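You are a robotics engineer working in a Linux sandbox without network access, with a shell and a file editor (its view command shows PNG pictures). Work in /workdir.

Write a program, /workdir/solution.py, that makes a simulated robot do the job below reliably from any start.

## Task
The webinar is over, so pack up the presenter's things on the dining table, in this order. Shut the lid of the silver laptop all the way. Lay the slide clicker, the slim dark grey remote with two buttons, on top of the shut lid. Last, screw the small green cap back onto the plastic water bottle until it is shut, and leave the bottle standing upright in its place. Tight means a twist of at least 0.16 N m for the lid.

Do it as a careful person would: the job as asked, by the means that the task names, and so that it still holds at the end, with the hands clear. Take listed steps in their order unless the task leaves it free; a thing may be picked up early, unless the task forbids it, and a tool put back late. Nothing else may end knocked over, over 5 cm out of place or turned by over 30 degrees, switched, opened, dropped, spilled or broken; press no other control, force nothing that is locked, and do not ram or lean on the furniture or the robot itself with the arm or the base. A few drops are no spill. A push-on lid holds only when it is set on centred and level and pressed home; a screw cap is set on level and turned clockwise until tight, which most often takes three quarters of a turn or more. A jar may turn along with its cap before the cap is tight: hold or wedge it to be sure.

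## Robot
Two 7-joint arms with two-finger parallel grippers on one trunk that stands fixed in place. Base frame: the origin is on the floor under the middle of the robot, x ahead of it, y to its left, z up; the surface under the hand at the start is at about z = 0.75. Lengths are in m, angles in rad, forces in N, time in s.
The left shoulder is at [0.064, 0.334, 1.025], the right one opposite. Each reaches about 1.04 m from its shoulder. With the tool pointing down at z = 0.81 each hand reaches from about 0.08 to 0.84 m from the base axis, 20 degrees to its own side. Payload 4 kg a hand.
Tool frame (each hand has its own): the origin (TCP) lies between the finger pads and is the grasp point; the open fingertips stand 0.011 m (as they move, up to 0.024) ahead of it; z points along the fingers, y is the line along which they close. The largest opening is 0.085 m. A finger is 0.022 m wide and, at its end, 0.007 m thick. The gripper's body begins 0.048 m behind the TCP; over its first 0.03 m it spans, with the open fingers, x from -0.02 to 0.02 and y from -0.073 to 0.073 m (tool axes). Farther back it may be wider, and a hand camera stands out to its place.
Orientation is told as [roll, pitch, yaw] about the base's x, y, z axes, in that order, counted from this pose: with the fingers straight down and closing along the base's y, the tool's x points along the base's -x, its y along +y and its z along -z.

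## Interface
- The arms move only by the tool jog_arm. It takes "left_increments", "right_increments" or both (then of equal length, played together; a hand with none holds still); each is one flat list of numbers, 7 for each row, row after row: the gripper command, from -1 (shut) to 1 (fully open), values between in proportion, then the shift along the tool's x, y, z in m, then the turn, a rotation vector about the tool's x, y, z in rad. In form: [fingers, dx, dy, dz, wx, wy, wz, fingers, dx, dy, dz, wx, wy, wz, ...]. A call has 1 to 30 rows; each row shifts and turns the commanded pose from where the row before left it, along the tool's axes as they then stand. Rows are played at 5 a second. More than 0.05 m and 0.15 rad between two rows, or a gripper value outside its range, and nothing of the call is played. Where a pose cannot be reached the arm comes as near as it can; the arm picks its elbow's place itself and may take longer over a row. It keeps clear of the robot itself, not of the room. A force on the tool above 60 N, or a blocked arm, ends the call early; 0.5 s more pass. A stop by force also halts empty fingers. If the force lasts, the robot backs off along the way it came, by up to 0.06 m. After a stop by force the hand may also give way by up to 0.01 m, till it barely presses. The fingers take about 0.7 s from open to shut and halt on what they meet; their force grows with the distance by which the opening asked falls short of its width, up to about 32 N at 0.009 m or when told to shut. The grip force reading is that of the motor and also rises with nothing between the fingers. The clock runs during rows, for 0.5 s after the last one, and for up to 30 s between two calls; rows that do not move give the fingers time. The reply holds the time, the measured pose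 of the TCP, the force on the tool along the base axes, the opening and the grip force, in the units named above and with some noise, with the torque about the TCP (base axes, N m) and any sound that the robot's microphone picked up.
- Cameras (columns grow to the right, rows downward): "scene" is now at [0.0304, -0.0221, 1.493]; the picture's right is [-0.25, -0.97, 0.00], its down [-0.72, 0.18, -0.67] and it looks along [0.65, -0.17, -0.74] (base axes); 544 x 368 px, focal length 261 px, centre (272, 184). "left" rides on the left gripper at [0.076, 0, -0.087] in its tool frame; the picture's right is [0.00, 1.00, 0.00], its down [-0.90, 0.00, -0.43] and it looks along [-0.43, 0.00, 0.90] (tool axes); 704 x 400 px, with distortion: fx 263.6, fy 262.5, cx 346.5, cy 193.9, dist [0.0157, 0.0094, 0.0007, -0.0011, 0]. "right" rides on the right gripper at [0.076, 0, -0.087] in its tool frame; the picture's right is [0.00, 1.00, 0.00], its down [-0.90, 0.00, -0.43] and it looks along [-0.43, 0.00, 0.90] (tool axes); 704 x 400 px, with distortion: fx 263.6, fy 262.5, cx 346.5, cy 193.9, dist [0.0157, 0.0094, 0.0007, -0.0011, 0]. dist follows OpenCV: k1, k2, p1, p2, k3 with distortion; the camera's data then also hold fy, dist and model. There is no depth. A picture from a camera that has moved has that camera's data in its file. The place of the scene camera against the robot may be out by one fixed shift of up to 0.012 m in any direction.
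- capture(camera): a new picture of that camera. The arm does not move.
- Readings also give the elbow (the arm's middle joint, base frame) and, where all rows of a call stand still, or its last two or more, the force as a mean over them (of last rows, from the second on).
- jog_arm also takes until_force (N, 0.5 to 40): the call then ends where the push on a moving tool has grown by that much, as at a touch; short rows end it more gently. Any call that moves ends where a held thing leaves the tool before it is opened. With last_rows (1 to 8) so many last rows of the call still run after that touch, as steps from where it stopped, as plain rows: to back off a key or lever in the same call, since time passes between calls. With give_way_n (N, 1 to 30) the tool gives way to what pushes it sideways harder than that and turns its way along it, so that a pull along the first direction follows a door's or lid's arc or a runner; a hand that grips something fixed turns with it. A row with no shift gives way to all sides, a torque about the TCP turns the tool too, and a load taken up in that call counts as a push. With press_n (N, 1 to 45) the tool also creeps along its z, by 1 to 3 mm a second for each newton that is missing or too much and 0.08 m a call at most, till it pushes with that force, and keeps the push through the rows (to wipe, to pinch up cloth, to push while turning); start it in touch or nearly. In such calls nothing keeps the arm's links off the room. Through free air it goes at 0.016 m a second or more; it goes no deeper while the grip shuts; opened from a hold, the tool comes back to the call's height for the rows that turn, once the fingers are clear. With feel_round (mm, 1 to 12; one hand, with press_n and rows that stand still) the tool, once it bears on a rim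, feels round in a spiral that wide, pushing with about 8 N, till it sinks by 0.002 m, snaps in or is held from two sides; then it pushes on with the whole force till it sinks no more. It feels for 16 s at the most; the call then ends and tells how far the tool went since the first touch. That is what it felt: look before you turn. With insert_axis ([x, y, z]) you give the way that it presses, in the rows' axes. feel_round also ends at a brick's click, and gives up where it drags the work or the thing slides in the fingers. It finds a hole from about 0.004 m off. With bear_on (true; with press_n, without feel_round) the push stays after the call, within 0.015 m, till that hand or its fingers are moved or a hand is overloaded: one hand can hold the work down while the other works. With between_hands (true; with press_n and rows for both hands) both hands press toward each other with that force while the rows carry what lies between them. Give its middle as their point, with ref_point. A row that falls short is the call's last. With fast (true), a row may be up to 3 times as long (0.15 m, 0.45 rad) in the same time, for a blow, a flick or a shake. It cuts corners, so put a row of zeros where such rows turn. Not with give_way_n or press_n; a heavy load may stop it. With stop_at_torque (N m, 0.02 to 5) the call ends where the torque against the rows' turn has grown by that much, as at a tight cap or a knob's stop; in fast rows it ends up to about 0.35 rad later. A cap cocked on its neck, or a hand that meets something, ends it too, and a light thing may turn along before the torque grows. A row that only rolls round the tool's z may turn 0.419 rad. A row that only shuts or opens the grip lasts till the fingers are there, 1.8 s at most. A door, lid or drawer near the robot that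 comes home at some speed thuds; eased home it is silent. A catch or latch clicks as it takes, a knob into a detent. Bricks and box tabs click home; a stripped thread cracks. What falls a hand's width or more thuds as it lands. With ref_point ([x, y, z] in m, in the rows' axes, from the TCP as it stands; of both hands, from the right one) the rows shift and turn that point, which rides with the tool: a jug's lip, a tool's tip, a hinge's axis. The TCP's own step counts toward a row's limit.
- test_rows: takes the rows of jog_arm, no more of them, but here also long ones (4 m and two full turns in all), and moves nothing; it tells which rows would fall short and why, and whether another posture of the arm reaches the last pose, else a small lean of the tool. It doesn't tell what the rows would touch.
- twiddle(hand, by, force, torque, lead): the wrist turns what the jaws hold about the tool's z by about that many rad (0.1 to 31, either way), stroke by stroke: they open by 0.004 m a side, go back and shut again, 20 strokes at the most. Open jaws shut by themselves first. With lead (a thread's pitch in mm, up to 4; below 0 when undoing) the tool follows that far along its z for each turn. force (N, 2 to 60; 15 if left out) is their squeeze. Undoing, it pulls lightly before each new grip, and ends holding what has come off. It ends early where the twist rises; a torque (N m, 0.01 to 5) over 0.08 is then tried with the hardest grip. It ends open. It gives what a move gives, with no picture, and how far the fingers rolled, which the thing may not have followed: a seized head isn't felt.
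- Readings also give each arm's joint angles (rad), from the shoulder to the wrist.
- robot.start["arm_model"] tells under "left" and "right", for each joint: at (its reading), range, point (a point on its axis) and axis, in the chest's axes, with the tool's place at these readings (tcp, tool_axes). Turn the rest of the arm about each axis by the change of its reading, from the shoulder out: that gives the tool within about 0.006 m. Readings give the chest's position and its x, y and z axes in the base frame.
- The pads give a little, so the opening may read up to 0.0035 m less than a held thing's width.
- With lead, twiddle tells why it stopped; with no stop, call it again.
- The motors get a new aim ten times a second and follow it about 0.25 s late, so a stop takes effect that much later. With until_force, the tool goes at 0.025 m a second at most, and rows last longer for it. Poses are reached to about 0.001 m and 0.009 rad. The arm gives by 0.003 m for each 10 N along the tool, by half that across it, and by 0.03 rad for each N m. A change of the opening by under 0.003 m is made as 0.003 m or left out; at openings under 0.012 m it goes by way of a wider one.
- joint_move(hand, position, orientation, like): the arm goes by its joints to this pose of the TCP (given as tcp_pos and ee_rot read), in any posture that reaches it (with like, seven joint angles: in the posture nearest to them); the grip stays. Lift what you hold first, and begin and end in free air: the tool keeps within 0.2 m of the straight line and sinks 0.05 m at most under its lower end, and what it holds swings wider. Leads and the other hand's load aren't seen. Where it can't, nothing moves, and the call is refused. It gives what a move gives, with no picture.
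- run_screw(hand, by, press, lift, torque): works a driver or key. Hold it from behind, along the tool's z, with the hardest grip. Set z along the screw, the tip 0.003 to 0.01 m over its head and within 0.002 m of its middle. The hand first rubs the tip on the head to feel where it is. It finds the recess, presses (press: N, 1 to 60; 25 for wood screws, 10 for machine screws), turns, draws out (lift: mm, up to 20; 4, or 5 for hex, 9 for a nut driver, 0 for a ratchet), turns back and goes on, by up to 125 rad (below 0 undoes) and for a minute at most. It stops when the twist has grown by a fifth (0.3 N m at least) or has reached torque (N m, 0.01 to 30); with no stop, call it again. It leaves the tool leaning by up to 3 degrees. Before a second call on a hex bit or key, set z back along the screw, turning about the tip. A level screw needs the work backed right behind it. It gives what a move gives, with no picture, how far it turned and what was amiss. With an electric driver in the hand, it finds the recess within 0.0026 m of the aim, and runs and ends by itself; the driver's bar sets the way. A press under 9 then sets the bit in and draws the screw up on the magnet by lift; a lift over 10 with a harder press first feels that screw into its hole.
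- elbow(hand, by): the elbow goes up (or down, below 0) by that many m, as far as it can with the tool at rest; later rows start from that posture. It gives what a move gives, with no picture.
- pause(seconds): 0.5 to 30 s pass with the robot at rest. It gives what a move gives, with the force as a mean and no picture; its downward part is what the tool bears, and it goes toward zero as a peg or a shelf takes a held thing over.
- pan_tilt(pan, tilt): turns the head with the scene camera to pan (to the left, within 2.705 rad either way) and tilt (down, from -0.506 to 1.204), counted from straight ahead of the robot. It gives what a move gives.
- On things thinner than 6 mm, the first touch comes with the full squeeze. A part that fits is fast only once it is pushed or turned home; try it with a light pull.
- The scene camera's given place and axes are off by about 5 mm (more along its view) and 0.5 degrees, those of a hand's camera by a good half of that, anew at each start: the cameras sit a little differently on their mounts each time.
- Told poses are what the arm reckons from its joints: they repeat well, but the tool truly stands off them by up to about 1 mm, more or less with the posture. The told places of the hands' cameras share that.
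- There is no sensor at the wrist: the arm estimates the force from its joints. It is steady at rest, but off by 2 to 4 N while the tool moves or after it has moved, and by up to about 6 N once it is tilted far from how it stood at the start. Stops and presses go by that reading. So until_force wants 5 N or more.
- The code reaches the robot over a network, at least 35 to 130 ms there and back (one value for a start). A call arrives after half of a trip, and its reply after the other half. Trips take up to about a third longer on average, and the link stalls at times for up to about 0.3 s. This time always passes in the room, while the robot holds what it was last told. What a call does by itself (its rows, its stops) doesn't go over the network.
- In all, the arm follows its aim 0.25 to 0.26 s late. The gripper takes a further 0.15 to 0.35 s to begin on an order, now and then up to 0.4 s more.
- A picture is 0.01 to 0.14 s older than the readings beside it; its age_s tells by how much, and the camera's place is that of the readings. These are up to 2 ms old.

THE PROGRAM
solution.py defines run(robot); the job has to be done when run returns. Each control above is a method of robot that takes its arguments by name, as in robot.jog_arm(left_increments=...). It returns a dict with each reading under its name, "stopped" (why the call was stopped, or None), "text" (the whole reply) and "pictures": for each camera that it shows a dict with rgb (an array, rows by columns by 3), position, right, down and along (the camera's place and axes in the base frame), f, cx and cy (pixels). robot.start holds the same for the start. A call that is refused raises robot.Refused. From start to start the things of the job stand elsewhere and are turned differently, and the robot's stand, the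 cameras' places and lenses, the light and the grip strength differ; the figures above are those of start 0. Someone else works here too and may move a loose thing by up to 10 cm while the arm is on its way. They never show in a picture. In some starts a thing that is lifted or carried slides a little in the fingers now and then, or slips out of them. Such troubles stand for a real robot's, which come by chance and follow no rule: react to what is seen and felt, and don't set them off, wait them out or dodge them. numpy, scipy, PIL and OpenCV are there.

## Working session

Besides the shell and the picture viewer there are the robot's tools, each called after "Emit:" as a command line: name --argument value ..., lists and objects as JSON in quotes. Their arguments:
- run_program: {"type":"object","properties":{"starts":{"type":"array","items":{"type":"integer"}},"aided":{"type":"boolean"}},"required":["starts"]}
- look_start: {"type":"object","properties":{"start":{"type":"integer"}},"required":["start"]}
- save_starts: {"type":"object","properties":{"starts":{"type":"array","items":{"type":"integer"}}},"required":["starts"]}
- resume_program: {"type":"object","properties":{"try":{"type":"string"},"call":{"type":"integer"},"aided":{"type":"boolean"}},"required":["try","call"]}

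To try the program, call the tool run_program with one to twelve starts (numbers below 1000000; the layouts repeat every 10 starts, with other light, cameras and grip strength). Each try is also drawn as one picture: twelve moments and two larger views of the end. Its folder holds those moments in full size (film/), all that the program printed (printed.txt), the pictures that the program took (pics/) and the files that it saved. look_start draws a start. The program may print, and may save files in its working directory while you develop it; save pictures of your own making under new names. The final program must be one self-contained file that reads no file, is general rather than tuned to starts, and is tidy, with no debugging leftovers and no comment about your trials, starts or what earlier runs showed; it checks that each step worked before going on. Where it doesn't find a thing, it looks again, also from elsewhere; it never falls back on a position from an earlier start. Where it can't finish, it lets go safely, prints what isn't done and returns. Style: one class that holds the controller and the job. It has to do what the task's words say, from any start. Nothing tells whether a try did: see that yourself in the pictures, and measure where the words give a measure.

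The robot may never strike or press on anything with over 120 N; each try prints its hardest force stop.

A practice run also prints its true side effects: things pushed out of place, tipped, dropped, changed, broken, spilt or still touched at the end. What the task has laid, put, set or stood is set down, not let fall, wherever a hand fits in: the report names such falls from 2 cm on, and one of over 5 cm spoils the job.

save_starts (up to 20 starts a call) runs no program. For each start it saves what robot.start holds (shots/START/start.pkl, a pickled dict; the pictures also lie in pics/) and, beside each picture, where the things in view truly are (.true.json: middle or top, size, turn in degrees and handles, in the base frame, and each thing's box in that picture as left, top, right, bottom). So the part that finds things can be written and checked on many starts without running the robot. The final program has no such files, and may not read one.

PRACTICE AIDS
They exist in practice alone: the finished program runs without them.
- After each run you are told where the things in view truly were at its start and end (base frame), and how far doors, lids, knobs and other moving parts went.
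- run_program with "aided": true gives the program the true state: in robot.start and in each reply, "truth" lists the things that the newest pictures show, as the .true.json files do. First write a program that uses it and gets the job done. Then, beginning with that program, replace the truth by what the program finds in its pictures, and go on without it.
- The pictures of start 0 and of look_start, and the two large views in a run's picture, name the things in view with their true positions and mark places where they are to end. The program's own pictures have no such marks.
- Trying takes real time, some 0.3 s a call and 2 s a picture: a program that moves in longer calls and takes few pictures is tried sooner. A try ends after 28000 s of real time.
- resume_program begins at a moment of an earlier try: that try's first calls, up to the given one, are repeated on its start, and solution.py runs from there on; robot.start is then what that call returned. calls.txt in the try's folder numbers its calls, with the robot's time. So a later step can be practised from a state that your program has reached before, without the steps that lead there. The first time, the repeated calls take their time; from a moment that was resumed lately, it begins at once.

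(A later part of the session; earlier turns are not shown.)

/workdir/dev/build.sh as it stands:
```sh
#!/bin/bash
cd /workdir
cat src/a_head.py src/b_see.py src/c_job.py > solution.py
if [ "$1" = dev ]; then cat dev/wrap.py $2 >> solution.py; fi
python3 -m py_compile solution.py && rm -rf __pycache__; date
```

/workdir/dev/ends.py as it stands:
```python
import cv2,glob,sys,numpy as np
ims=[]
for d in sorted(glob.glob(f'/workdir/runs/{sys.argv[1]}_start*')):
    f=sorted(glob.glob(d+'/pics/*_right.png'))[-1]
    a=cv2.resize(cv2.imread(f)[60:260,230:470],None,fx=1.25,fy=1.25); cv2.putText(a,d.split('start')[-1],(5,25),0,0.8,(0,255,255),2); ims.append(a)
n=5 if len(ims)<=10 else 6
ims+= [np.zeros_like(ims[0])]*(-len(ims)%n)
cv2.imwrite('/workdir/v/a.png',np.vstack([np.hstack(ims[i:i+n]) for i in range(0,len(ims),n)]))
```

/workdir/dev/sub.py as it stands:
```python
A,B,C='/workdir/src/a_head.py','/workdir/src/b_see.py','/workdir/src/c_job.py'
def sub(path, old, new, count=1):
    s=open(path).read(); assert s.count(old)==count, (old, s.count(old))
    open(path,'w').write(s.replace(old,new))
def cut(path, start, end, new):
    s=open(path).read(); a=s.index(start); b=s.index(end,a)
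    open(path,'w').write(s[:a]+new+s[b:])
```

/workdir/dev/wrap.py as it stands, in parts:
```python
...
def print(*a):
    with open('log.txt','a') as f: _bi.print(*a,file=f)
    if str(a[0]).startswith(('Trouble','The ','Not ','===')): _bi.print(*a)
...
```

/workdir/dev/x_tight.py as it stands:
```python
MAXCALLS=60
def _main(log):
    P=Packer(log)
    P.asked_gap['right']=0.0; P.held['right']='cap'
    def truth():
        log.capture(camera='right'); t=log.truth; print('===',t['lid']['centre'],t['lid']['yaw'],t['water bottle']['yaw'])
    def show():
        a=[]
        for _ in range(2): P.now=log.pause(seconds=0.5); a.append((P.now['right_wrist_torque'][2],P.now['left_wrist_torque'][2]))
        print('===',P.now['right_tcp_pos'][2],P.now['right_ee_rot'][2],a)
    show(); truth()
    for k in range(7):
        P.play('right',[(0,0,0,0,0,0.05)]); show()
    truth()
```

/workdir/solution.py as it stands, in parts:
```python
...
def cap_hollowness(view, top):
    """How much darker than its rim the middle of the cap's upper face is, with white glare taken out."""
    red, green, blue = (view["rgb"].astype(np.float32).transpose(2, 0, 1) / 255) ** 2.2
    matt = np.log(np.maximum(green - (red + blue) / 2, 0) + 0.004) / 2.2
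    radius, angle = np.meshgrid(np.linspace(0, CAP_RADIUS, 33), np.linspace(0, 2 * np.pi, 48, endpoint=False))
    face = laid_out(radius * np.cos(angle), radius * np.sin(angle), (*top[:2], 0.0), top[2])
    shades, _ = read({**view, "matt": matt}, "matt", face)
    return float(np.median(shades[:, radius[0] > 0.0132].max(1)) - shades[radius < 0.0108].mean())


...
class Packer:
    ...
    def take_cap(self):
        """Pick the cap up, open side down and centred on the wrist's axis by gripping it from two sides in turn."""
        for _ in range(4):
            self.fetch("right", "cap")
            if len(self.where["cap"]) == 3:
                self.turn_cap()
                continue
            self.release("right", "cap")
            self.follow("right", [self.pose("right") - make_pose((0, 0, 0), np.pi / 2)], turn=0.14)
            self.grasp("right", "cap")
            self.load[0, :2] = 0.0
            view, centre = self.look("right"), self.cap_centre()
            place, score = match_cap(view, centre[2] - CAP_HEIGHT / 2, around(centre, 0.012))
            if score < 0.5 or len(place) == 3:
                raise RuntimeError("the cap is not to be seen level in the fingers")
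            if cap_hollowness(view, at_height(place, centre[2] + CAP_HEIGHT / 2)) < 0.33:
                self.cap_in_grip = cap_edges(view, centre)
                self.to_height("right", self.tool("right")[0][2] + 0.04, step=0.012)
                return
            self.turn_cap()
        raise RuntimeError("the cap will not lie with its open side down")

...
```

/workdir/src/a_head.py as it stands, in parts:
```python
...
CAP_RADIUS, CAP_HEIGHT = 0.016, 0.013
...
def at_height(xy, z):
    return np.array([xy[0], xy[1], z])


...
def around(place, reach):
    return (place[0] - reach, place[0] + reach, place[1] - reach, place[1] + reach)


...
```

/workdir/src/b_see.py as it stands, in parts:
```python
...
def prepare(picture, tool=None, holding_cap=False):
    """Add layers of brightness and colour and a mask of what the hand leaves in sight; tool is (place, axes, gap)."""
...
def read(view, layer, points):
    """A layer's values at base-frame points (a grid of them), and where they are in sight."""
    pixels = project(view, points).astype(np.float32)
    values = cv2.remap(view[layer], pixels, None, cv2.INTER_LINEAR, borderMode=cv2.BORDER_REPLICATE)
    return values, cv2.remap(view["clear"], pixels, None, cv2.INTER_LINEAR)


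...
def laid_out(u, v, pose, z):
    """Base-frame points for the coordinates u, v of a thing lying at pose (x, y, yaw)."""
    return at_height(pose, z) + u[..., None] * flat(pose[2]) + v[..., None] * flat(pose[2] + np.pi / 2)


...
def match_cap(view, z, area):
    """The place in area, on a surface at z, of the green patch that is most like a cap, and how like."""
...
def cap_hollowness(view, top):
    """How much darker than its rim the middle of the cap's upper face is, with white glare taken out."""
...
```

View /workdir/v/a.png

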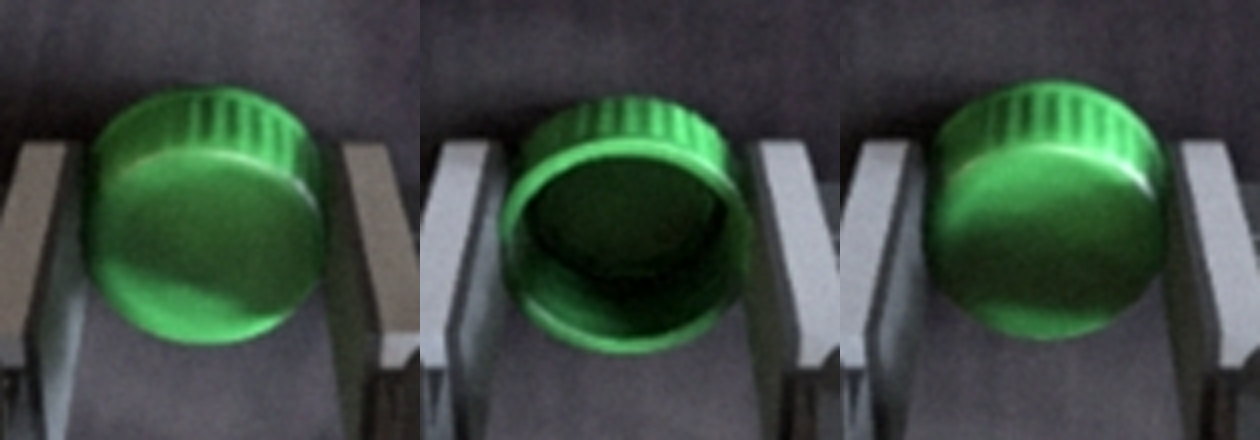

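```bash
cd /workdir; cat > dev/t20.py <<'EOF'
import sys,glob,json,pickle,hashlib,cv2,numpy as np
from multiprocessing import Pool
exec(open('/workdir/src/a_head.py').read()); exec(open('/workdir/src/b_see.py').read())
def load(f):
    j=json.load(open(f)); v={k:(np.array(x) if isinstance(x,list) else x) for k,x in j.items()}
    if not (0.860<v['position'][2]<0.868 and abs(v['along'][2]+0.9)<0.02): return None
    v['rgb']=cv2.imread(f[:-5]+'.png')[...,::-1].copy()
    y=v['right']; z=np.array([0,0,-1.]); x=np.cross(y,z)
    tcp=v['position']-0.076*x+0.087*z
    view=prepare(v,(tcp,np.c_[x,y,z],0.031),True)
    p,s=match_cap(view,0.7505,around(tcp,0.012))
    if p is None or len(p)==3 or s<0.5: return None
    top=at_height(p,0.7505+CAP_HEIGHT)
    lin=(v['rgb']/255.).astype(np.float32)**2.2
    view['matt']=np.log(np.maximum(lin[...,1]-lin[...,[0,2]].mean(2),0)+0.004)/2.2
    r,a=np.meshgrid(np.linspace(0,CAP_RADIUS,33),np.linspace(0,2*np.pi,48,endpoint=False))
    P,_=read(view,'matt',laid_out(r*np.cos(a),r*np.sin(a),(*p,0.),top[2]))
    return dict(f=f,h=hashlib.md5(v['rgb'].tobytes()).hexdigest(),P=P,old=cap_hollowness(view,top),crop=v['rgb'][185:295,295:400])
fs=sorted(glob.glob('/workdir/runs/*/pics/*_right.json'))
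with Pool(4) as pool: R=[r for r in pool.map(load,fs,chunksize=20) if r]
R=list({r['h']:r for r in R}.values()); print(len(fs),len(R))
pickle.dump(R,open('/workdir/data/held.pkl','wb'))
EOF
time python3 dev/t20.py; cat > dev/t21.py <<'EOF'
import pickle,numpy as np
R=pickle.load(open('/workdir/data/held.pkl','rb'))
def F(P):
    rim=P[:,27:].max(1)
    return [np.median(rim-P[:,16:24].mean(1)),np.median(rim-P[:,20:24].mean(1)),np.quantile(rim-P[:,20:24].mean(1),0.3),np.median(rim-P[:,20:25].min(1)),np.quantile(rim-P[:,20:25].min(1),0.25)]
A=np.array([[r['old'],*F(r['P'])] for r in R]); o=np.argsort(A[:,0])
for k in o[A[o,0]>0.08]: print(R[k]['f'][14:-11],A[k].round(2))
low=A[A[:,0]<=0.08]; print(len(low),'max',low.max(0).round(2))
EOF
python3 dev/t21.py
```

```text
1715 180
025_start26/pics/449 [ 0.08  0.03  0.03 -0.1   0.04 -0.15]
012_start2/pics/065 [ 0.08  0.12  0.08 -0.09  0.11 -0.1 ]
025_start26/pics/186 [ 0.08  0.03  0.03 -0.11  0.04 -0.15]
011_start2/pics/073 [ 0.08  0.1   0.07 -0.13  0.09 -0.14]
025_start22/pics/099 [ 0.08  0.05  0.02 -0.18  0.04 -0.23]
032_start1255/pics/099 [ 0.09 -0.01 -0.03 -0.19 -0.01 -0.2 ]
052_start2909/pics/076 [ 0.09  0.1   0.02 -0.17  0.08 -0.18]
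012_start6/pics/063 [ 0.09 -0.02 -0.08 -0.2  -0.05 -0.16]
032_start342/pics/064 [ 0.1   0.05  0.02 -0.14  0.05 -0.14]
027_start29/pics/197 [ 0.11  0.05  0.05 -0.12  0.06 -0.15]
028_start25/pics/089 [ 0.11 -0.04 -0.03 -0.23 -0.01 -0.2 ]
028_start25/pics/134 [ 0.14  0.04  0.02 -0.22  0.05 -0.19]
052_start2343/pics/073 [ 0.21  0.04 -0.   -0.16  0.04 -0.13]
032_start140/pics/143 [ 0.26  0.03 -0.01 -0.18  0.01 -0.16]
052_start2676/pics/155 [ 0.28 -0.06 -0.06 -0.18 -0.05 -0.15]
032_start443/pics/090 [ 0.3   0.08 -0.02 -0.16  0.06 -0.14]
052_start2676/pics/065 [ 0.39  0.06  0.04 -0.18  0.07 -0.17]
044_start5/pics/147 [0.61 0.73 0.76 0.67 0.83 0.67]
027_start29/pics/132 [0.72 0.72 0.75 0.63 0.81 0.69]
012_start9/pics/183 [0.74 0.59 0.44 0.18 0.58 0.21]
052_start2454/pics/089 [0.79 0.35 0.23 0.18 0.3  0.21]
012_start9/pics/134 [0.81 0.43 0.27 0.15 0.37 0.18]
027_start29/pics/400 [0.83 0.7  0.67 0.48 0.77 0.5 ]
027_start29/pics/638 [0.83 0.64 0.62 0.5  0.7  0.42]
027_start29/pics/717 [0.85 0.75 0.73 0.56 0.79 0.52]
043_start9/pics/133 [0.85 0.45 0.32 0.14 0.44 0.19]
042_start5/pics/166 [0.86 0.52 0.4  0.19 0.55 0.21]
027_start29/pics/480 [0.87 0.74 0.69 0.51 0.75 0.5 ]
050_start5/pics/130 [0.88 0.34 0.27 0.16 0.37 0.2 ]
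027_start29/pics/236 [0.89 0.85 0.87 0.6  0.93 0.66]
027_start29/pics/320 [0.9  0.73 0.69 0.51 0.83 0.55]
016_start12/pics/126 [0.91 0.5  0.31 0.16 0.39 0.19]
027_start29/pics/560 [0.91 0.77 0.71 0.55 0.76 0.53]
028_start25/pics/242 [0.92 0.79 0.68 0.52 0.77 0.6 ]
050_start5/pics/153 [0.97 0.8  0.89 0.64 0.95 0.71]
050_start5/pics/216 [1.02 0.85 0.82 0.58 1.01 0.63]
016_start12/pics/214 [1.09 0.67 0.67 0.38 0.77 0.34]
052_start2676/pics/111 [1.35 1.08 1.   0.58 1.06 0.54]
142 max [0.07 0.1  0.07 0.   0.09 0.01]
real	1m29.828s
user	2m47.957s
sys	0m4.294s
```

```bash
cd /workdir && python3 - <<'EOF'
import sys; sys.path.insert(0,'dev')
from sub import *
sub(B,'''    """How much darker than its rim the middle of the cap's upper face is, with white glare taken out."""''','''    """How much darker than its rim the cap's upper face is, in the middle and right by the rim, glare taken out."""''')
sub(B,'''    return float(np.median(shades[:, radius[0] > 0.0132].max(1)) - shades[radius < 0.0108].mean())''','''    rim, by_rim = shades[:, radius[0] > 0.0132].max(1), shades[:, abs(radius[0] - 0.00975) < 0.002].mean(1)
    return float(np.median(rim) - shades[radius < 0.0108].mean() + np.median(rim - by_rim)) / 2''')
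sub(C,'CAP_HEIGHT / 2)) < 0.33:','CAP_HEIGHT / 2)) < 0.4:')
EOF
sed -i 's/r>0.33/r>0.4/' dev/wrap.py; python3 dev/t20.py; python3 - <<'EOF'
import pickle,numpy as np
R=pickle.load(open('/workdir/data/held.pkl','rb')); a=np.sort([r['old'] for r in R]); print(a[-30:].round(2))
EOF
dev/build.sh final; cp solution.py dev/final_v3.py
```

```text
1715 180
[0.09 0.09 0.1  0.1  0.11 0.13 0.15 0.19 0.23 0.57 0.61 0.62 0.65 0.67
 0.67 0.69 0.7  0.72 0.74 0.76 0.8  0.8  0.82 0.84 0.85 0.87 0.88 0.89
 0.94 1.22]
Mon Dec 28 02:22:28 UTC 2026
```

Emit:
run_program --starts '[3010,3121,3232,3343,3454,3565,3676,3787,3898,3909,4013,4126]'

```text
start 3010: the program ran to its end; ended at 233 s after 125 calls; force stops 0; side effects: none; picture: runs/055_start3010/film.png
truly, at the start (base frame, m): laptop lid middle [0.595, -0.029, 0.872], turned to 101.5 degrees (shut 0.0, open 105.0); slide clicker middle [0.333, -0.296, 0.759], turned -71.0 degrees; laptop middle [0.667, 0.099, 0.759], turned 151.0 degrees; water bottle middle [0.626, -0.427, 0.856], turned -165.0 degrees; clicker next button middle [0.343, -0.324, 0.768], slid to -0.0 (shut 0.0, open 0.002); clicker back button middle [0.335, -0.302, 0.768], slid to -0.0 (shut 0.0, open 0.002); left mouse button middle [0.345, 0.109, 0.771], slid to -0.0 (shut 0.0, open 0.001); mouse wheel middle [0.332, 0.118, 0.772], turned to 0.0 degrees (shut 0.0, open 360.0); right mouse button middle [0.319, 0.126, 0.771], slid to -0.0 (shut 0.0, open 0.001); computer mouse middle [0.346, 0.139, 0.768], turned 146.0 degrees; lid middle [0.4, -0.2, 0.756], turned 0.0 degrees; mouse pad middle [0.374, 0.152, 0.762], turned 0.0 degrees; power key middle [0.51, 0.083, 0.765], slid to -0.0 (shut 0.0, open 0.002); delete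 key middle [0.523, 0.095, 0.765], slid to -0.0 (shut 0.0, open 0.002); louder key middle [0.528, 0.073, 0.765], slid to -0.0 (shut 0.0, open 0.002); backslash key middle [0.528, 0.115, 0.765], slid to -0.0 (shut 0.0, open 0.002)
truly, at the end (base frame, m): laptop lid middle [0.665, 0.093, 0.77], turned to -0.0 degrees (shut 0.0, open 105.0); slide clicker middle [0.683, 0.126, 0.782], turned 61.0 degrees; laptop middle [0.668, 0.099, 0.758], turned 151.0 degrees; water bottle middle [0.625, -0.428, 0.856], turned -165.0 degrees; lid middle [0.625, -0.428, 0.96], turned -140.0 degrees; mouse pad middle [0.374, 0.152, 0.762], turned 0.0 degrees
truly, parts that move: laptop lid turns from 0 (shut) to 105 (open) degrees: 101.5 at the start, -0 to 101.5 on the way, -0 at the end; clicker next button slides from 0 (shut) to 2 (open) mm: -0 at the start, -0 to -0 on the way, -0 at the end; clicker back button slides from 0 (shut) to 2 (open) mm: -0 at the start, -0 to -0 on the way, -0 at the end; left mouse button slides from 0 (shut) to 1 (open) mm: -0 at the start, -0 to -0 on the way, -0 at the end; mouse wheel turns from 0 (shut) to 360 (open) degrees: 0 at the start, 0 to 0 on the way, 0 at the end; right mouse button slides from 0 (shut) to 1 (open) mm: -0 at the start, -0 to -0 on the way, -0 at the end; power key slides from 0 (shut) to 2 (open) mm: -0 at the start, -0 to -0 on the way, -0 at the end; delete key slides from 0 (shut) to 2 (open) mm: -0 at the start, -0 to -0 on the way, -0 at the end
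The cap is tight after 0.76 turns, at 0.55 N m.
The laptop is shut, the clicker lies on it and the bottle is closed.

start 3121: the program ran to its end; ended at 219 s after 118 calls; force stops 0; side effects: none; picture: runs/055_start3121/film.png
truly, at the start (base frame, m): laptop lid middle [0.695, 0.021, 0.872], turned to 101.5 degrees (shut 0.0, open 105.0); slide clicker middle [0.472, -0.219, 0.759], turned 168.0 degrees; laptop middle [0.767, 0.149, 0.759], turned 151.0 degrees; water bottle middle [0.625, -0.282, 0.856], turned -162.0 degrees; clicker next button middle [0.443, -0.213, 0.768], slid to -0.0 (shut 0.0, open 0.002); right mouse button middle [0.419, 0.176, 0.771], slid to -0.0 (shut 0.0, open 0.001); left mouse button middle [0.445, 0.159, 0.771], slid to -0.0 (shut 0.0, open 0.001); clicker back button middle [0.466, -0.218, 0.768], slid to -0.0 (shut 0.0, open 0.002)
truly, at the end (base frame, m): laptop lid middle [0.765, 0.143, 0.77], turned to -0.0 degrees (shut 0.0, open 105.0); slide clicker middle [0.727, 0.149, 0.782], turned -119.0 degrees; laptop middle [0.768, 0.149, 0.758], turned 151.0 degrees; water bottle middle [0.625, -0.282, 0.856], turned -162.0 degrees; right mouse button middle [0.419, 0.176, 0.771], slid to -0.0 (shut 0.0, open 0.001); computer mouse middle [0.446, 0.189, 0.768], turned 146.0 degrees; mouse pad middle [0.474, 0.202, 0.762], turned 0.0 degrees; left mouse button middle [0.445, 0.159, 0.771], slid to -0.0 (shut 0.0, open 0.001)
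truly, parts that move: laptop lid turns from 0 (shut) to 105 (open) degrees: 101.5 at the start, -0 to 101.5 on the way, -0 at the end; clicker next button slides from 0 (shut) to 2 (open) mm: -0 at the start, -0 to -0 on the way, -0 at the end; right mouse button slides from 0 (shut) to 1 (open) mm: -0 at the start, -0 to -0 on the way, -0 at the end; left mouse button slides from 0 (shut) to 1 (open) mm: -0 at the start, -0 to -0 on the way, -0 at the end; clicker back button slides from 0 (shut) to 2 (open) mm: -0 at the start, -0 to -0 on the way, -0 at the end; f10 key slides from 0 (shut) to 2 (open) mm: -0 at the start, -0 to -0 on the way, -0 at the end; quieter key slides from 0 (shut) to 2 (open) mm: -0 at the start, -0 to -0 on the way, -0 at the end; f9 key slides from 0 (shut) to 2 (open) mm: -0 at the start, -0 to -0 on the way, -0 at the end
The cap is tight after 0.76 turns, at 0.57 N m.
The laptop is shut, the clicker lies on it and the bottle is closed.

start 3232: the program ran to its end; ended at 220 s after 118 calls; force stops 0; side effects: none; picture: runs/055_start3232/film.png
truly, at the start (base frame, m): laptop lid middle [0.645, 0.021, 0.872], turned to 101.5 degrees (shut 0.0, open 105.0); slide clicker middle [0.373, 0.01, 0.759], turned -48.0 degrees; laptop middle [0.717, 0.149, 0.759], turned 151.0 degrees; water bottle middle [0.504, -0.447, 0.856], turned -140.0 degrees; left mouse button middle [0.395, 0.159, 0.771], slid to -0.0 (shut 0.0, open 0.001); mouse wheel middle [0.382, 0.168, 0.772], turned to 0.0 degrees (shut 0.0, open 360.0); right mouse button middle [0.369, 0.176, 0.771], slid to -0.0 (shut 0.0, open 0.001); computer mouse middle [0.396, 0.189, 0.768], turned 146.0 degrees; mouse pad middle [0.424, 0.202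, 0.762], turned 0.0 degrees; power key middle [0.56, 0.133, 0.765], slid to -0.0 (shut 0.0, open 0.002); delete key middle [0.573, 0.145, 0.765], slid to -0.0 (shut 0.0, open 0.002); clicker back button middle [0.377, 0.006, 0.768], slid to -0.0 (shut 0.0, open 0.002); louder key middle [0.578, 0.123, 0.765], slid to -0.0 (shut 0.0, open 0.002); backslash key middle [0.578, 0.165, 0.765], slid to -0.0 (shut 0.0, open 0.002); clicker next button middle [0.393, -0.012, 0.768], slid to -0.0 (shut 0.0, open 0.002); equals key middle [0.593, 0.134, 0.765], slid to -0.0 (shut 0.0, open 0.002)
truly, at the end (base frame, m): laptop lid middle [0.715, 0.143, 0.77], turned to -0.0 degrees (shut 0.0, open 105.0); slide clicker middle [0.717, 0.142, 0.782], turned 60.0 degrees; laptop middle [0.718, 0.149, 0.758], turned 151.0 degrees; water bottle middle [0.504, -0.447, 0.856], turned -140.0 degrees; lid middle [0.504, -0.447, 0.96], turned -148.0 degrees; mouse pad middle [0.424, 0.202, 0.762], turned 0.0 degrees; computer mouse middle [0.396, 0.189, 0.768], turned 146.0 degrees; right mouse button middle [0.369, 0.176, 0.771], slid to -0.0 (shut 0.0, open 0.001); mouse wheel middle [0.382, 0.168, 0.772], turned to 0.0 degrees (shut 0.0, open 360.0); left mouse button middle [0.395, 0.159, 0.771], slid to -0.0 (shut 0.0, open 0.001)
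truly, parts that move: laptop lid turns from 0 (shut) to 105 (open) degrees: 101.5 at the start, -0 to 101.5 on the way, -0 at the end; left mouse button slides from 0 (shut) to 1 (open) mm: -0 at the start, -0 to -0 on the way, -0 at the end; mouse wheel turns from 0 (shut) to 360 (open) degrees: 0 at the start, 0 to 0 on the way, 0 at the end; right mouse button slides from 0 (shut) to 1 (open) mm: -0 at the start, -0 to -0 on the way, -0 at the end; power key slides from 0 (shut) to 2 (open) mm: -0 at the start, -0 to -0 on the way, -0 at the end; delete key slides from 0 (shut) to 2 (open) mm: -0 at the start, -0 to -0 on the way, -0 at the end; clicker back button slides from 0 (shut) to 2 (open) mm: -0 at the start, -0 to -0 on the way, -0 at the end; louder key slides from 0 (shut) to 2 (open) mm: -0 at the start, -0 to -0 on the way, -0 at the end
The cap is tight after 0.76 turns, at 0.81 N m.
The laptop is shut, the clicker lies on it and the bottle is closed.

start 3343: the program ran to its end; ended at 225 s after 128 calls; force stops 0; side effects: none; picture: runs/055_start3343/film.png
truly, at the start (base frame, m): laptop lid middle [0.645, 0.021, 0.872], turned to 101.5 degrees (shut 0.0, open 105.0); slide clicker middle [0.545, -0.113, 0.759], turned -72.0 degrees; laptop middle [0.717, 0.149, 0.759], turned 151.0 degrees; water bottle middle [0.658, -0.116, 0.856], turned 135.0 degrees; mouse wheel middle [0.382, 0.168, 0.772], turned to 0.0 degrees (shut 0.0, open 360.0); left mouse button middle [0.395, 0.159, 0.771], slid to -0.0 (shut 0.0, open 0.001); right mouse button middle [0.369, 0.176, 0.771], slid to -0.0 (shut 0.0, open 0.001); computer mouse middle [0.396, 0.189, 0.768], turned 146.0 degrees; mouse pad middle [0.424, 0.202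, 0.762], turned 0.0 degrees; power key middle [0.56, 0.133, 0.765], slid to -0.0 (shut 0.0, open 0.002); delete key middle [0.573, 0.145, 0.765], slid to -0.0 (shut 0.0, open 0.002); backslash key middle [0.578, 0.165, 0.765], slid to -0.0 (shut 0.0, open 0.002); louder key middle [0.578, 0.123, 0.765], slid to -0.0 (shut 0.0, open 0.002); enter key middle [0.593, 0.178, 0.765], slid to -0.0 (shut 0.0, open 0.002); right bracket key middle [0.594, 0.155, 0.765], slid to -0.0 (shut 0.0, open 0.002); lid middle [0.45, -0.15, 0.756], turned 0.0 degrees
truly, at the end (base frame, m): laptop lid middle [0.715, 0.143, 0.77], turned to -0.0 degrees (shut 0.0, open 105.0); slide clicker middle [0.713, 0.13, 0.782], turned -119.0 degrees; laptop middle [0.718, 0.149, 0.758], turned 151.0 degrees; water bottle middle [0.658, -0.115, 0.856], turned 127.0 degrees; mouse pad middle [0.424, 0.202, 0.762], turned 0.0 degrees; computer mouse middle [0.396, 0.189, 0.768], turned 146.0 degrees; right mouse button middle [0.369, 0.176, 0.771], slid to -0.0 (shut 0.0, open 0.001); left mouse button middle [0.395, 0.159, 0.771], slid to -0.0 (shut 0.0, open 0.001)
truly, parts that move: laptop lid turns from 0 (shut) to 105 (open) degrees: 101.5 at the start, -0 to 101.5 on the way, -0 at the end; mouse wheel turns from 0 (shut) to 360 (open) degrees: 0 at the start, 0 to 0 on the way, 0 at the end; left mouse button slides from 0 (shut) to 1 (open) mm: -0 at the start, -0 to -0 on the way, -0 at the end; right mouse button slides from 0 (shut) to 1 (open) mm: -0 at the start, -0 to -0 on the way, -0 at the end; power key slides from 0 (shut) to 2 (open) mm: -0 at the start, -0 to -0 on the way, -0 at the end; delete key slides from 0 (shut) to 2 (open) mm: -0 at the start, -0 to -0 on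 the way, -0 at the end; backslash key slides from 0 (shut) to 2 (open) mm: -0 at the start, -0 to -0 on the way, -0 at the end; louder key slides from 0 (shut) to 2 (open) mm: -0 at the start, -0 to -0 on the way, -0 at the end
The cap is tight after 0.81 turns, at 0.60 N m.
The laptop is shut, the clicker lies on it and the bottle is closed.

start 3454: the program ran to its end; ended at 210 s after 117 calls; force stops 0; side effects: none; picture: runs/055_start3454/film.png
truly, at the start (base frame, m): laptop lid middle [0.645, 0.071, 0.872], turned to 101.5 degrees (shut 0.0, open 105.0); slide clicker middle [0.531, -0.075, 0.759], turned 46.0 degrees; laptop middle [0.717, 0.199, 0.759], turned 151.0 degrees; water bottle middle [0.668, -0.239, 0.856], turned 54.0 degrees; right mouse button middle [0.369, 0.226, 0.771], slid to -0.0 (shut 0.0, open 0.001); left mouse button middle [0.395, 0.209, 0.771], slid to -0.0 (shut 0.0, open 0.001); lid middle [0.45, -0.1, 0.756], turned 0.0 degrees
truly, at the end (base frame, m): laptop lid middle [0.715, 0.193, 0.77], turned to -0.0 degrees (shut 0.0, open 105.0); slide clicker middle [0.717, 0.19, 0.782], turned 61.0 degrees; laptop middle [0.718, 0.199, 0.758], turned 151.0 degrees; water bottle middle [0.666, -0.241, 0.856], turned 53.0 degrees; computer mouse middle [0.396, 0.239, 0.768], turned 146.0 degrees; mouse pad middle [0.424, 0.252, 0.762], turned 0.0 degrees; right mouse button middle [0.369, 0.226, 0.771], slid to -0.0 (shut 0.0, open 0.001); left mouse button middle [0.395, 0.209, 0.771], slid to -0.0 (shut 0.0, open 0.001)
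truly, parts that move: laptop lid turns from 0 (shut) to 105 (open) degrees: 101.5 at the start, -0 to 101.5 on the way, -0 at the end; right mouse button slides from 0 (shut) to 1 (open) mm: -0 at the start, -0 to -0 on the way, -0 at the end; left mouse button slides from 0 (shut) to 1 (open) mm: -0 at the start, -0 to -0 on the way, -0 at the end; power key slides from 0 (shut) to 2 (open) mm: -0 at the start, -0 to -0 on the way, -0 at the end; backslash key slides from 0 (shut) to 2 (open) mm: -0 at the start, -0 to -0 on the way, -0 at the end; delete key slides from 0 (shut) to 2 (open) mm: -0 at the start, -0 to -0 on the way, -0 at the end; clicker next button slides from 0 (shut) to 2 (open) mm: -0 at the start, -0 to -0 on the way, -0 at the end; clicker back button slides from 0 (shut) to 2 (open) mm: -0 at the start, -0 to -0 on the way, -0 at the end
The cap is tight after 0.76 turns, at 0.51 N m.
The laptop is shut, the clicker lies on it and the bottle is closed.

start 3565: the program ran to its end; ended at 249 s after 130 calls; force stops 0; side effects: none; picture: runs/055_start3565/film.png
truly, at the start (base frame, m): laptop lid middle [0.645, 0.071, 0.872], turned to 101.5 degrees (shut 0.0, open 105.0); slide clicker middle [0.464, -0.229, 0.759], turned -19.0 degrees; laptop middle [0.717, 0.199, 0.759], turned 151.0 degrees; water bottle middle [0.665, -0.183, 0.856], turned 46.0 degrees; right mouse button middle [0.369, 0.226, 0.771], slid to -0.0 (shut 0.0, open 0.001); left mouse button middle [0.395, 0.209, 0.771], slid to -0.0 (shut 0.0, open 0.001); computer mouse middle [0.396, 0.239, 0.768], turned 146.0 degrees; mouse pad middle [0.424, 0.252, 0.762], turned 0.0 degrees
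truly, at the end (base frame, m): laptop lid middle [0.715, 0.193, 0.77], turned to -0.0 degrees (shut 0.0, open 105.0); slide clicker middle [0.714, 0.193, 0.782], turned 61.0 degrees; laptop middle [0.718, 0.199, 0.758], turned 151.0 degrees; water bottle middle [0.667, -0.183, 0.856], turned 46.0 degrees; computer mouse middle [0.396, 0.239, 0.768], turned 146.0 degrees; mouse pad middle [0.424, 0.252, 0.762], turned 0.0 degrees; right mouse button middle [0.369, 0.226, 0.771], slid to -0.0 (shut 0.0, open 0.001); left mouse button middle [0.395, 0.209, 0.771], slid to -0.0 (shut 0.0, open 0.001)
truly, parts that move: laptop lid turns from 0 (shut) to 105 (open) degrees: 101.5 at the start, -0 to 101.5 on the way, -0 at the end; right mouse button slides from 0 (shut) to 1 (open) mm: -0 at the start, -0 to -0 on the way, -0 at the end; left mouse button slides from 0 (shut) to 1 (open) mm: -0 at the start, -0 to -0 on the way, -0 at the end; clicker back button slides from 0 (shut) to 2 (open) mm: -0 at the start, -0 to -0 on the way, -0 at the end; clicker next button slides from 0 (shut) to 2 (open) mm: -0 at the start, -0 to -0 on the way, -0 at the end; power key slides from 0 (shut) to 2 (open) mm: -0 at the start, -0 to -0 on the way, -0 at the end; f10 key slides from 0 (shut) to 2 (open) mm: -0 at the start, -0 to -0 on the way, -0 at the end; quieter key slides from 0 (shut) to 2 (open) mm: -0 at the start, -0 to -0 on the way, -0 at the end
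Trouble: the clicker slipped out of the fingers.
The cap is tight after 0.75 turns, at 0.60 N m.
The laptop is shut, the clicker lies on it and the bottle is closed.

start 3676: the program ran to its end; ended at 250 s after 130 calls; force stops 0; side effects: none; picture: runs/055_start3676/film.png
truly, at the start (base frame, m): laptop lid middle [0.645, 0.071, 0.872], turned to 101.5 degrees (shut 0.0, open 105.0); slide clicker middle [0.463, -0.203, 0.759], turned 15.0 degrees; laptop middle [0.717, 0.199, 0.759], turned 151.0 degrees; water bottle middle [0.621, -0.199, 0.856], turned -89.0 degrees; left mouse button middle [0.395, 0.209, 0.771], slid to -0.0 (shut 0.0, open 0.001); mouse wheel middle [0.382, 0.218, 0.772], turned to 0.0 degrees (shut 0.0, open 360.0); right mouse button middle [0.369, 0.226, 0.771], slid to -0.0 (shut 0.0, open 0.001); computer mouse middle [0.396, 0.239, 0.768], turned 146.0 degrees; power key middle [0.56, 0.183, 0.765], slid to -0.0 (shut 0.0, open 0.002); louder key middle [0.578, 0.173, 0.765], slid to -0.0 (shut 0.0, open 0.002); delete key middle [0.573, 0.195, 0.765], slid to -0.0 (shut 0.0, open 0.002); mouse pad middle [0.424, 0.252, 0.762], turned 0.0 degrees; backslash key middle [0.578, 0.215, 0.765], slid to -0.0 (shut 0.0, open 0.002); quieter key middle [0.595, 0.163, 0.765], slid to -0.0 (shut 0.0, open 0.002); equals key middle [0.593, 0.184, 0.765], slid to -0.0 (shut 0.0, open 0.002); right bracket key middle [0.594, 0.205, 0.765], slid to -0.0 (shut 0.0, open 0.002)
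truly, at the end (base frame, m): laptop lid middle [0.715, 0.193, 0.77], turned to -0.0 degrees (shut 0.0, open 105.0); slide clicker middle [0.713, 0.193, 0.782], turned 61.0 degrees; laptop middle [0.718, 0.199, 0.758], turned 151.0 degrees; water bottle middle [0.62, -0.199, 0.856], turned -89.0 degrees; computer mouse middle [0.396, 0.239, 0.768], turned 146.0 degrees; mouse pad middle [0.424, 0.252, 0.762], turned 0.0 degrees; right mouse button middle [0.369, 0.226, 0.771], slid to -0.0 (shut 0.0, open 0.001); left mouse button middle [0.395, 0.209, 0.771], slid to -0.0 (shut 0.0, open 0.001)
truly, parts that move: laptop lid turns from 0 (shut) to 105 (open) degrees: 101.5 at the start, -0 to 101.5 on the way, -0 at the end; left mouse button slides from 0 (shut) to 1 (open) mm: -0 at the start, -0 to -0 on the way, -0 at the end; mouse wheel turns from 0 (shut) to 360 (open) degrees: 0 at the start, 0 to 0 on the way, 0 at the end; right mouse button slides from 0 (shut) to 1 (open) mm: -0 at the start, -0 to -0 on the way, -0 at the end; power key slides from 0 (shut) to 2 (open) mm: -0 at the start, -0 to -0 on the way, -0 at the end; louder key slides from 0 (shut) to 2 (open) mm: -0 at the start, -0 to -0 on the way, -0 at the end; delete key slides from 0 (shut) to 2 (open) mm: -0 at the start, -0 to -0 on the way, -0 at the end; backslash key slides from 0 (shut) to 2 (open) mm: -0 at the start, -0 to -0 on the way, -0 at the end
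Trouble: the clicker slipped out of the fingers.
The cap is tight after 0.75 turns, at 0.68 N m.
The laptop is shut, the clicker lies on it and the bottle is closed.

start 3787: the program ran to its end; ended at 229 s after 126 calls; force stops 0; side effects: none; picture: runs/055_start3787/film.png
truly, at the start (base frame, m): laptop lid middle [0.645, 0.071, 0.872], turned to 101.5 degrees (shut 0.0, open 105.0); slide clicker middle [0.403, -0.171, 0.759], turned -153.0 degrees; laptop middle [0.717, 0.199, 0.759], turned 151.0 degrees; water bottle middle [0.494, -0.364, 0.856], turned -93.0 degrees; clicker back button middle [0.398, -0.174, 0.768], slid to -0.0 (shut 0.0, open 0.002); clicker next button middle [0.376, -0.184, 0.768], slid to -0.0 (shut 0.0, open 0.002); lid middle [0.45, -0.1, 0.756], turned 0.0 degrees; mouse wheel middle [0.382, 0.218, 0.772], turned to 0.0 degrees (shut 0.0, open 360.0); left mouse button middle [0.395, 0.209, 0.771], slid to -0.0 (shut 0.0, open 0.001); right mouse button middle [0.369, 0.226, 0.771], slid to -0.0 (shut 0.0, open 0.001); computer mouse middle [0.396, 0.239, 0.768], turned 146.0 degrees
truly, at the end (base frame, m): laptop lid middle [0.715, 0.193, 0.77], turned to -0.0 degrees (shut 0.0, open 105.0); slide clicker middle [0.718, 0.191, 0.782], turned -119.0 degrees; laptop middle [0.718, 0.199, 0.758], turned 151.0 degrees; water bottle middle [0.494, -0.363, 0.856], turned -102.0 degrees; lid middle [0.494, -0.363, 0.96], turned -152.0 degrees; computer mouse middle [0.396, 0.239, 0.768], turned 146.0 degrees; mouse pad middle [0.424, 0.252, 0.762], turned 0.0 degrees; right mouse button middle [0.369, 0.226, 0.771], slid to -0.0 (shut 0.0, open 0.001); left mouse button middle [0.395,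 0.209, 0.771], slid to -0.0 (shut 0.0, open 0.001)
truly, parts that move: laptop lid turns from 0 (shut) to 105 (open) degrees: 101.5 at the start, -0 to 101.5 on the way, -0 at the end; clicker back button slides from 0 (shut) to 2 (open) mm: -0 at the start, -0 to -0 on the way, -0 at the end; clicker next button slides from 0 (shut) to 2 (open) mm: -0 at the start, -0 to -0 on the way, -0 at the end; mouse wheel turns from 0 (shut) to 360 (open) degrees: 0 at the start, 0 to 0 on the way, 0 at the end; left mouse button slides from 0 (shut) to 1 (open) mm: -0 at the start, -0 to -0 on the way, -0 at the end; right mouse button slides from 0 (shut) to 1 (open) mm: -0 at the start, -0 to -0 on the way, -0 at the end; power key slides from 0 (shut) to 2 (open) mm: -0 at the start, -0 to -0 on the way, -0 at the end; f10 key slides from 0 (shut) to 2 (open) mm: -0 at the start, -0 to -0 on the way, -0 at the end
The cap is tight after 0.80 turns, at 0.43 N m.
The laptop is shut, the clicker lies on it and the bottle is closed.

start 3898: the program ran to its end; ended at 226 s after 123 calls; force stops 0; side effects: none; picture: runs/055_start3898/film.png
truly, at the start (base frame, m): laptop lid middle [0.645, 0.021, 0.872], turned to 101.5 degrees (shut 0.0, open 105.0); slide clicker middle [0.425, -0.039, 0.759], turned -72.0 degrees; laptop middle [0.717, 0.149, 0.759], turned 151.0 degrees; water bottle middle [0.625, -0.315, 0.856], turned 27.0 degrees; lid middle [0.45, -0.15, 0.756], turned 0.0 degrees; clicker next button middle [0.434, -0.068, 0.768], slid to -0.0 (shut 0.0, open 0.002); clicker back button middle [0.427, -0.045, 0.768], slid to -0.0 (shut 0.0, open 0.002); mouse wheel middle [0.382, 0.168, 0.772], turned to 0.0 degrees (shut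 0.0, open 360.0); left mouse button middle [0.395, 0.159, 0.771], slid to -0.0 (shut 0.0, open 0.001); right mouse button middle [0.369, 0.176, 0.771], slid to -0.0 (shut 0.0, open 0.001); computer mouse middle [0.396, 0.189, 0.768], turned 146.0 degrees; mouse pad middle [0.424, 0.202, 0.762], turned 0.0 degrees
truly, at the end (base frame, m): laptop lid middle [0.715, 0.143, 0.77], turned to -0.0 degrees (shut 0.0, open 105.0); slide clicker middle [0.716, 0.142, 0.782], turned -119.0 degrees; laptop middle [0.718, 0.149, 0.758], turned 151.0 degrees; water bottle middle [0.624, -0.315, 0.856], turned 26.0 degrees; mouse pad middle [0.424, 0.202, 0.762], turned 0.0 degrees; computer mouse middle [0.396, 0.189, 0.768], turned 146.0 degrees; right mouse button middle [0.369, 0.176, 0.771], slid to -0.0 (shut 0.0, open 0.001); left mouse button middle [0.395, 0.159, 0.771], slid to -0.0 (shut 0.0, open 0.001); lid middle [0.624, -0.315, 0.96], turned -132.0 degrees
truly, parts that move: laptop lid turns from 0 (shut) to 105 (open) degrees: 101.5 at the start, -0 to 101.5 on the way, -0 at the end; clicker next button slides from 0 (shut) to 2 (open) mm: -0 at the start, -0 to -0 on the way, -0 at the end; clicker back button slides from 0 (shut) to 2 (open) mm: -0 at the start, -0 to -0 on the way, -0 at the end; mouse wheel turns from 0 (shut) to 360 (open) degrees: 0 at the start, 0 to 0 on the way, 0 at the end; left mouse button slides from 0 (shut) to 1 (open) mm: -0 at the start, -0 to -0 on the way, -0 at the end; right mouse button slides from 0 (shut) to 1 (open) mm: -0 at the start, -0 to -0 on the way, -0 at the end; f10 key slides from 0 (shut) to 2 (open) mm: -0 at the start, -0 to -0 on the way, -0 at the end; quieter key slides from 0 (shut) to 2 (open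) mm: -0 at the start, -0 to -0 on the way, -0 at the end
The cap is tight after 0.76 turns, at 0.61 N m.
The laptop is shut, the clicker lies on it and the bottle is closed.

start 3909: the program ran to its end; ended at 284 s after 148 calls; force stops 0; side effects: none; picture: runs/055_start3909/film.png
truly, at the start (base frame, m): laptop lid middle [0.695, 0.021, 0.872], turned to 101.5 degrees (shut 0.0, open 105.0); slide clicker middle [0.464, -0.257, 0.759], turned -60.0 degrees; laptop middle [0.767, 0.149, 0.759], turned 151.0 degrees; water bottle middle [0.468, -0.389, 0.856], turned 163.0 degrees; clicker back button middle [0.467, -0.262, 0.768], slid to -0.0 (shut 0.0, open 0.002); clicker next button middle [0.479, -0.283, 0.768], slid to -0.0 (shut 0.0, open 0.002); lid middle [0.5, -0.15, 0.756], turned 0.0 degrees; right mouse button middle [0.419, 0.176, 0.771], slid to -0.0 (shut 0.0, open 0.001); mouse wheel middle [0.432, 0.168, 0.772], turned to 0.0 degrees (shut 0.0, open 360.0); left mouse button middle [0.445, 0.159, 0.771], slid to -0.0 (shut 0.0, open 0.001); computer mouse middle [0.446, 0.189, 0.768], turned 146.0 degrees
truly, at the end (base frame, m): laptop lid middle [0.765, 0.143, 0.77], turned to -0.0 degrees (shut 0.0, open 105.0); slide clicker middle [0.741, 0.173, 0.782], turned 61.0 degrees; laptop middle [0.768, 0.149, 0.758], turned 151.0 degrees; water bottle middle [0.469, -0.389, 0.856], turned 164.0 degrees; lid middle [0.469, -0.389, 0.96], turned -49.0 degrees; right mouse button middle [0.419, 0.176, 0.771], slid to -0.0 (shut 0.0, open 0.001); computer mouse middle [0.446, 0.189, 0.768], turned 146.0 degrees; mouse pad middle [0.474, 0.202, 0.762], turned 0.0 degrees; mouse wheel middle [0.432, 0.168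, 0.772], turned to 0.0 degrees (shut 0.0, open 360.0); left mouse button middle [0.445, 0.159, 0.771], slid to -0.0 (shut 0.0, open 0.001)
truly, parts that move: laptop lid turns from 0 (shut) to 105 (open) degrees: 101.5 at the start, -0 to 101.5 on the way, -0 at the end; clicker back button slides from 0 (shut) to 2 (open) mm: -0 at the start, -0 to -0 on the way, -0 at the end; clicker next button slides from 0 (shut) to 2 (open) mm: -0 at the start, -0 to -0 on the way, -0 at the end; right mouse button slides from 0 (shut) to 1 (open) mm: -0 at the start, -0 to -0 on the way, -0 at the end; mouse wheel turns from 0 (shut) to 360 (open) degrees: 0 at the start, 0 to 0 on the way, 0 at the end; left mouse button slides from 0 (shut) to 1 (open) mm: -0 at the start, -0 to -0 on the way, -0 at the end; f10 key slides from 0 (shut) to 2 (open) mm: -0 at the start, -0 to -0 on the way, -0 at the end; quieter key slides from 0 (shut) to 2 (open) mm: -0 at the start, -0 to -0 on the way, -0 at the end
Trouble: the cap has slid in the fingers.
The cap is tight after 0.76 turns, at 0.55 N m.
The laptop is shut, the clicker lies on it and the bottle is closed.

start 4013: the program ran to its end; ended at 236 s after 131 calls; force stops 0; side effects: none; picture: runs/055_start4013/film.png
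truly, at the start (base frame, m): laptop lid middle [0.645, 0.021, 0.872], turned to 101.5 degrees (shut 0.0, open 105.0); slide clicker middle [0.545, -0.113, 0.759], turned -72.0 degrees; laptop middle [0.717, 0.149, 0.759], turned 151.0 degrees; water bottle middle [0.658, -0.116, 0.856], turned 135.0 degrees; mouse wheel middle [0.382, 0.168, 0.772], turned to 0.0 degrees (shut 0.0, open 360.0); left mouse button middle [0.395, 0.159, 0.771], slid to -0.0 (shut 0.0, open 0.001); right mouse button middle [0.369, 0.176, 0.771], slid to -0.0 (shut 0.0, open 0.001); computer mouse middle [0.396, 0.189, 0.768], turned 146.0 degrees; mouse pad middle [0.424, 0.202, 0.762], turned 0.0 degrees; power key middle [0.56, 0.133, 0.765], slid to -0.0 (shut 0.0, open 0.002); delete key middle [0.573, 0.145, 0.765], slid to -0.0 (shut 0.0, open 0.002); backslash key middle [0.578, 0.165, 0.765], slid to -0.0 (shut 0.0, open 0.002); louder key middle [0.578, 0.123, 0.765], slid to -0.0 (shut 0.0, open 0.002); enter key middle [0.593, 0.178, 0.765], slid to -0.0 (shut 0.0, open 0.002); right bracket key middle [0.594, 0.155, 0.765], slid to -0.0 (shut 0.0, open 0.002); equals key middle [0.593, 0.134, 0.765], slid to -0.0 (shut 0.0, open 0.002)
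truly, at the end (base frame, m): laptop lid middle [0.715, 0.143, 0.77], turned to -0.0 degrees (shut 0.0, open 105.0); slide clicker middle [0.712, 0.143, 0.782], turned -118.0 degrees; laptop middle [0.718, 0.149, 0.758], turned 151.0 degrees; water bottle middle [0.655, -0.115, 0.856], turned 129.0 degrees; mouse pad middle [0.424, 0.202, 0.762], turned 0.0 degrees; computer mouse middle [0.396, 0.189, 0.768], turned 146.0 degrees; right mouse button middle [0.369, 0.176, 0.771], slid to -0.0 (shut 0.0, open 0.001); left mouse button middle [0.395, 0.159, 0.771], slid to -0.0 (shut 0.0, open 0.001)
truly, parts that move: laptop lid turns from 0 (shut) to 105 (open) degrees: 101.5 at the start, -0 to 101.5 on the way, -0 at the end; mouse wheel turns from 0 (shut) to 360 (open) degrees: 0 at the start, 0 to 0 on the way, 0 at the end; left mouse button slides from 0 (shut) to 1 (open) mm: -0 at the start, -0 to -0 on the way, -0 at the end; right mouse button slides from 0 (shut) to 1 (open) mm: -0 at the start, -0 to -0 on the way, -0 at the end; power key slides from 0 (shut) to 2 (open) mm: -0 at the start, -0 to -0 on the way, -0 at the end; delete key slides from 0 (shut) to 2 (open) mm: -0 at the start, -0 to -0 on the way, -0 at the end; backslash key slides from 0 (shut) to 2 (open) mm: -0 at the start, -0 to -0 on the way, -0 at the end; louder key slides from 0 (shut) to 2 (open) mm: -0 at the start, -0 to -0 on the way, -0 at the end
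The cap is tight after 0.79 turns, at 0.51 N m.
The laptop is shut, the clicker lies on it and the bottle is closed.

start 4126: the program ran to its end; ended at 220 s after 126 calls; force stops 0; side effects: none; picture: runs/055_start4126/film.png
truly, at the start (base frame, m): laptop lid middle [0.645, 0.071, 0.872], turned to 101.5 degrees (shut 0.0, open 105.0); slide clicker middle [0.463, -0.203, 0.759], turned 15.0 degrees; laptop middle [0.717, 0.199, 0.759], turned 151.0 degrees; water bottle middle [0.621, -0.199, 0.856], turned -89.0 degrees; left mouse button middle [0.395, 0.209, 0.771], slid to -0.0 (shut 0.0, open 0.001); mouse wheel middle [0.382, 0.218, 0.772], turned to 0.0 degrees (shut 0.0, open 360.0); right mouse button middle [0.369, 0.226, 0.771], slid to -0.0 (shut 0.0, open 0.001); computer mouse middle [0.396, 0.239, 0.768], turned 146.0 degrees; power key middle [0.56, 0.183, 0.765], slid to -0.0 (shut 0.0, open 0.002); mouse pad middle [0.424, 0.252, 0.762], turned 0.0 degrees; delete key middle [0.573, 0.195, 0.765], slid to -0.0 (shut 0.0, open 0.002); louder key middle [0.578, 0.173, 0.765], slid to -0.0 (shut 0.0, open 0.002); backslash key middle [0.578, 0.215, 0.765], slid to -0.0 (shut 0.0, open 0.002); equals key middle [0.593, 0.184, 0.765], slid to -0.0 (shut 0.0, open 0.002); quieter key middle [0.595, 0.163, 0.765], slid to -0.0 (shut 0.0, open 0.002); right bracket key middle [0.594, 0.205, 0.765], slid to -0.0 (shut 0.0, open 0.002)
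truly, at the end (base frame, m): laptop lid middle [0.715, 0.193, 0.77], turned to -0.0 degrees (shut 0.0, open 105.0); slide clicker middle [0.715, 0.192, 0.782], turned 60.0 degrees; laptop middle [0.718, 0.199, 0.758], turned 151.0 degrees; water bottle middle [0.621, -0.199, 0.856], turned -89.0 degrees; computer mouse middle [0.396, 0.239, 0.768], turned 146.0 degrees; mouse pad middle [0.424, 0.252, 0.762], turned 0.0 degrees; right mouse button middle [0.369, 0.226, 0.771], slid to -0.0 (shut 0.0, open 0.001); left mouse button middle [0.395, 0.209, 0.771], slid to -0.0 (shut 0.0, open 0.001)
truly, parts that move: laptop lid turns from 0 (shut) to 105 (open) degrees: 101.5 at the start, -0 to 101.5 on the way, -0 at the end; left mouse button slides from 0 (shut) to 1 (open) mm: -0 at the start, -0 to -0 on the way, -0 at the end; mouse wheel turns from 0 (shut) to 360 (open) degrees: 0 at the start, 0 to 0 on the way, 0 at the end; right mouse button slides from 0 (shut) to 1 (open) mm: -0 at the start, -0 to -0 on the way, -0 at the end; power key slides from 0 (shut) to 2 (open) mm: -0 at the start, -0 to -0 on the way, -0 at the end; delete key slides from 0 (shut) to 2 (open) mm: -0 at the start, -0 to -0 on the way, -0 at the end; louder key slides from 0 (shut) to 2 (open) mm: -0 at the start, -0 to -0 on the way, -0 at the end; backslash key slides from 0 (shut) to 2 (open) mm: -0 at the start, -0 to -0 on the way, -0 at the end
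The cap is tight after 0.80 turns, at 0.41 N m.
The laptop is shut, the clicker lies on it and the bottle is closed.
```

```bash
cd /workdir; python3 dev/ends.py 055; for s in 3454 3565 3909; do grep -B6 elbow runs/055_start$s/calls.txt | head -3 | tr '\n' ';'; echo; done; sed -i 's/range(7)/range(4)/' dev/x_tight.py; dev/build.sh dev dev/x_tight.py
```

```text
103 175.6 s jog_arm;104 176.7 s pause;105 178.3 s jog_arm;
116 213.2 s jog_arm;117 214.3 s pause;118 215.9 s jog_arm;
133 239.3 s jog_arm;134 240.4 s pause;135 242.0 s jog_arm;
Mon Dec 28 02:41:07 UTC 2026
```

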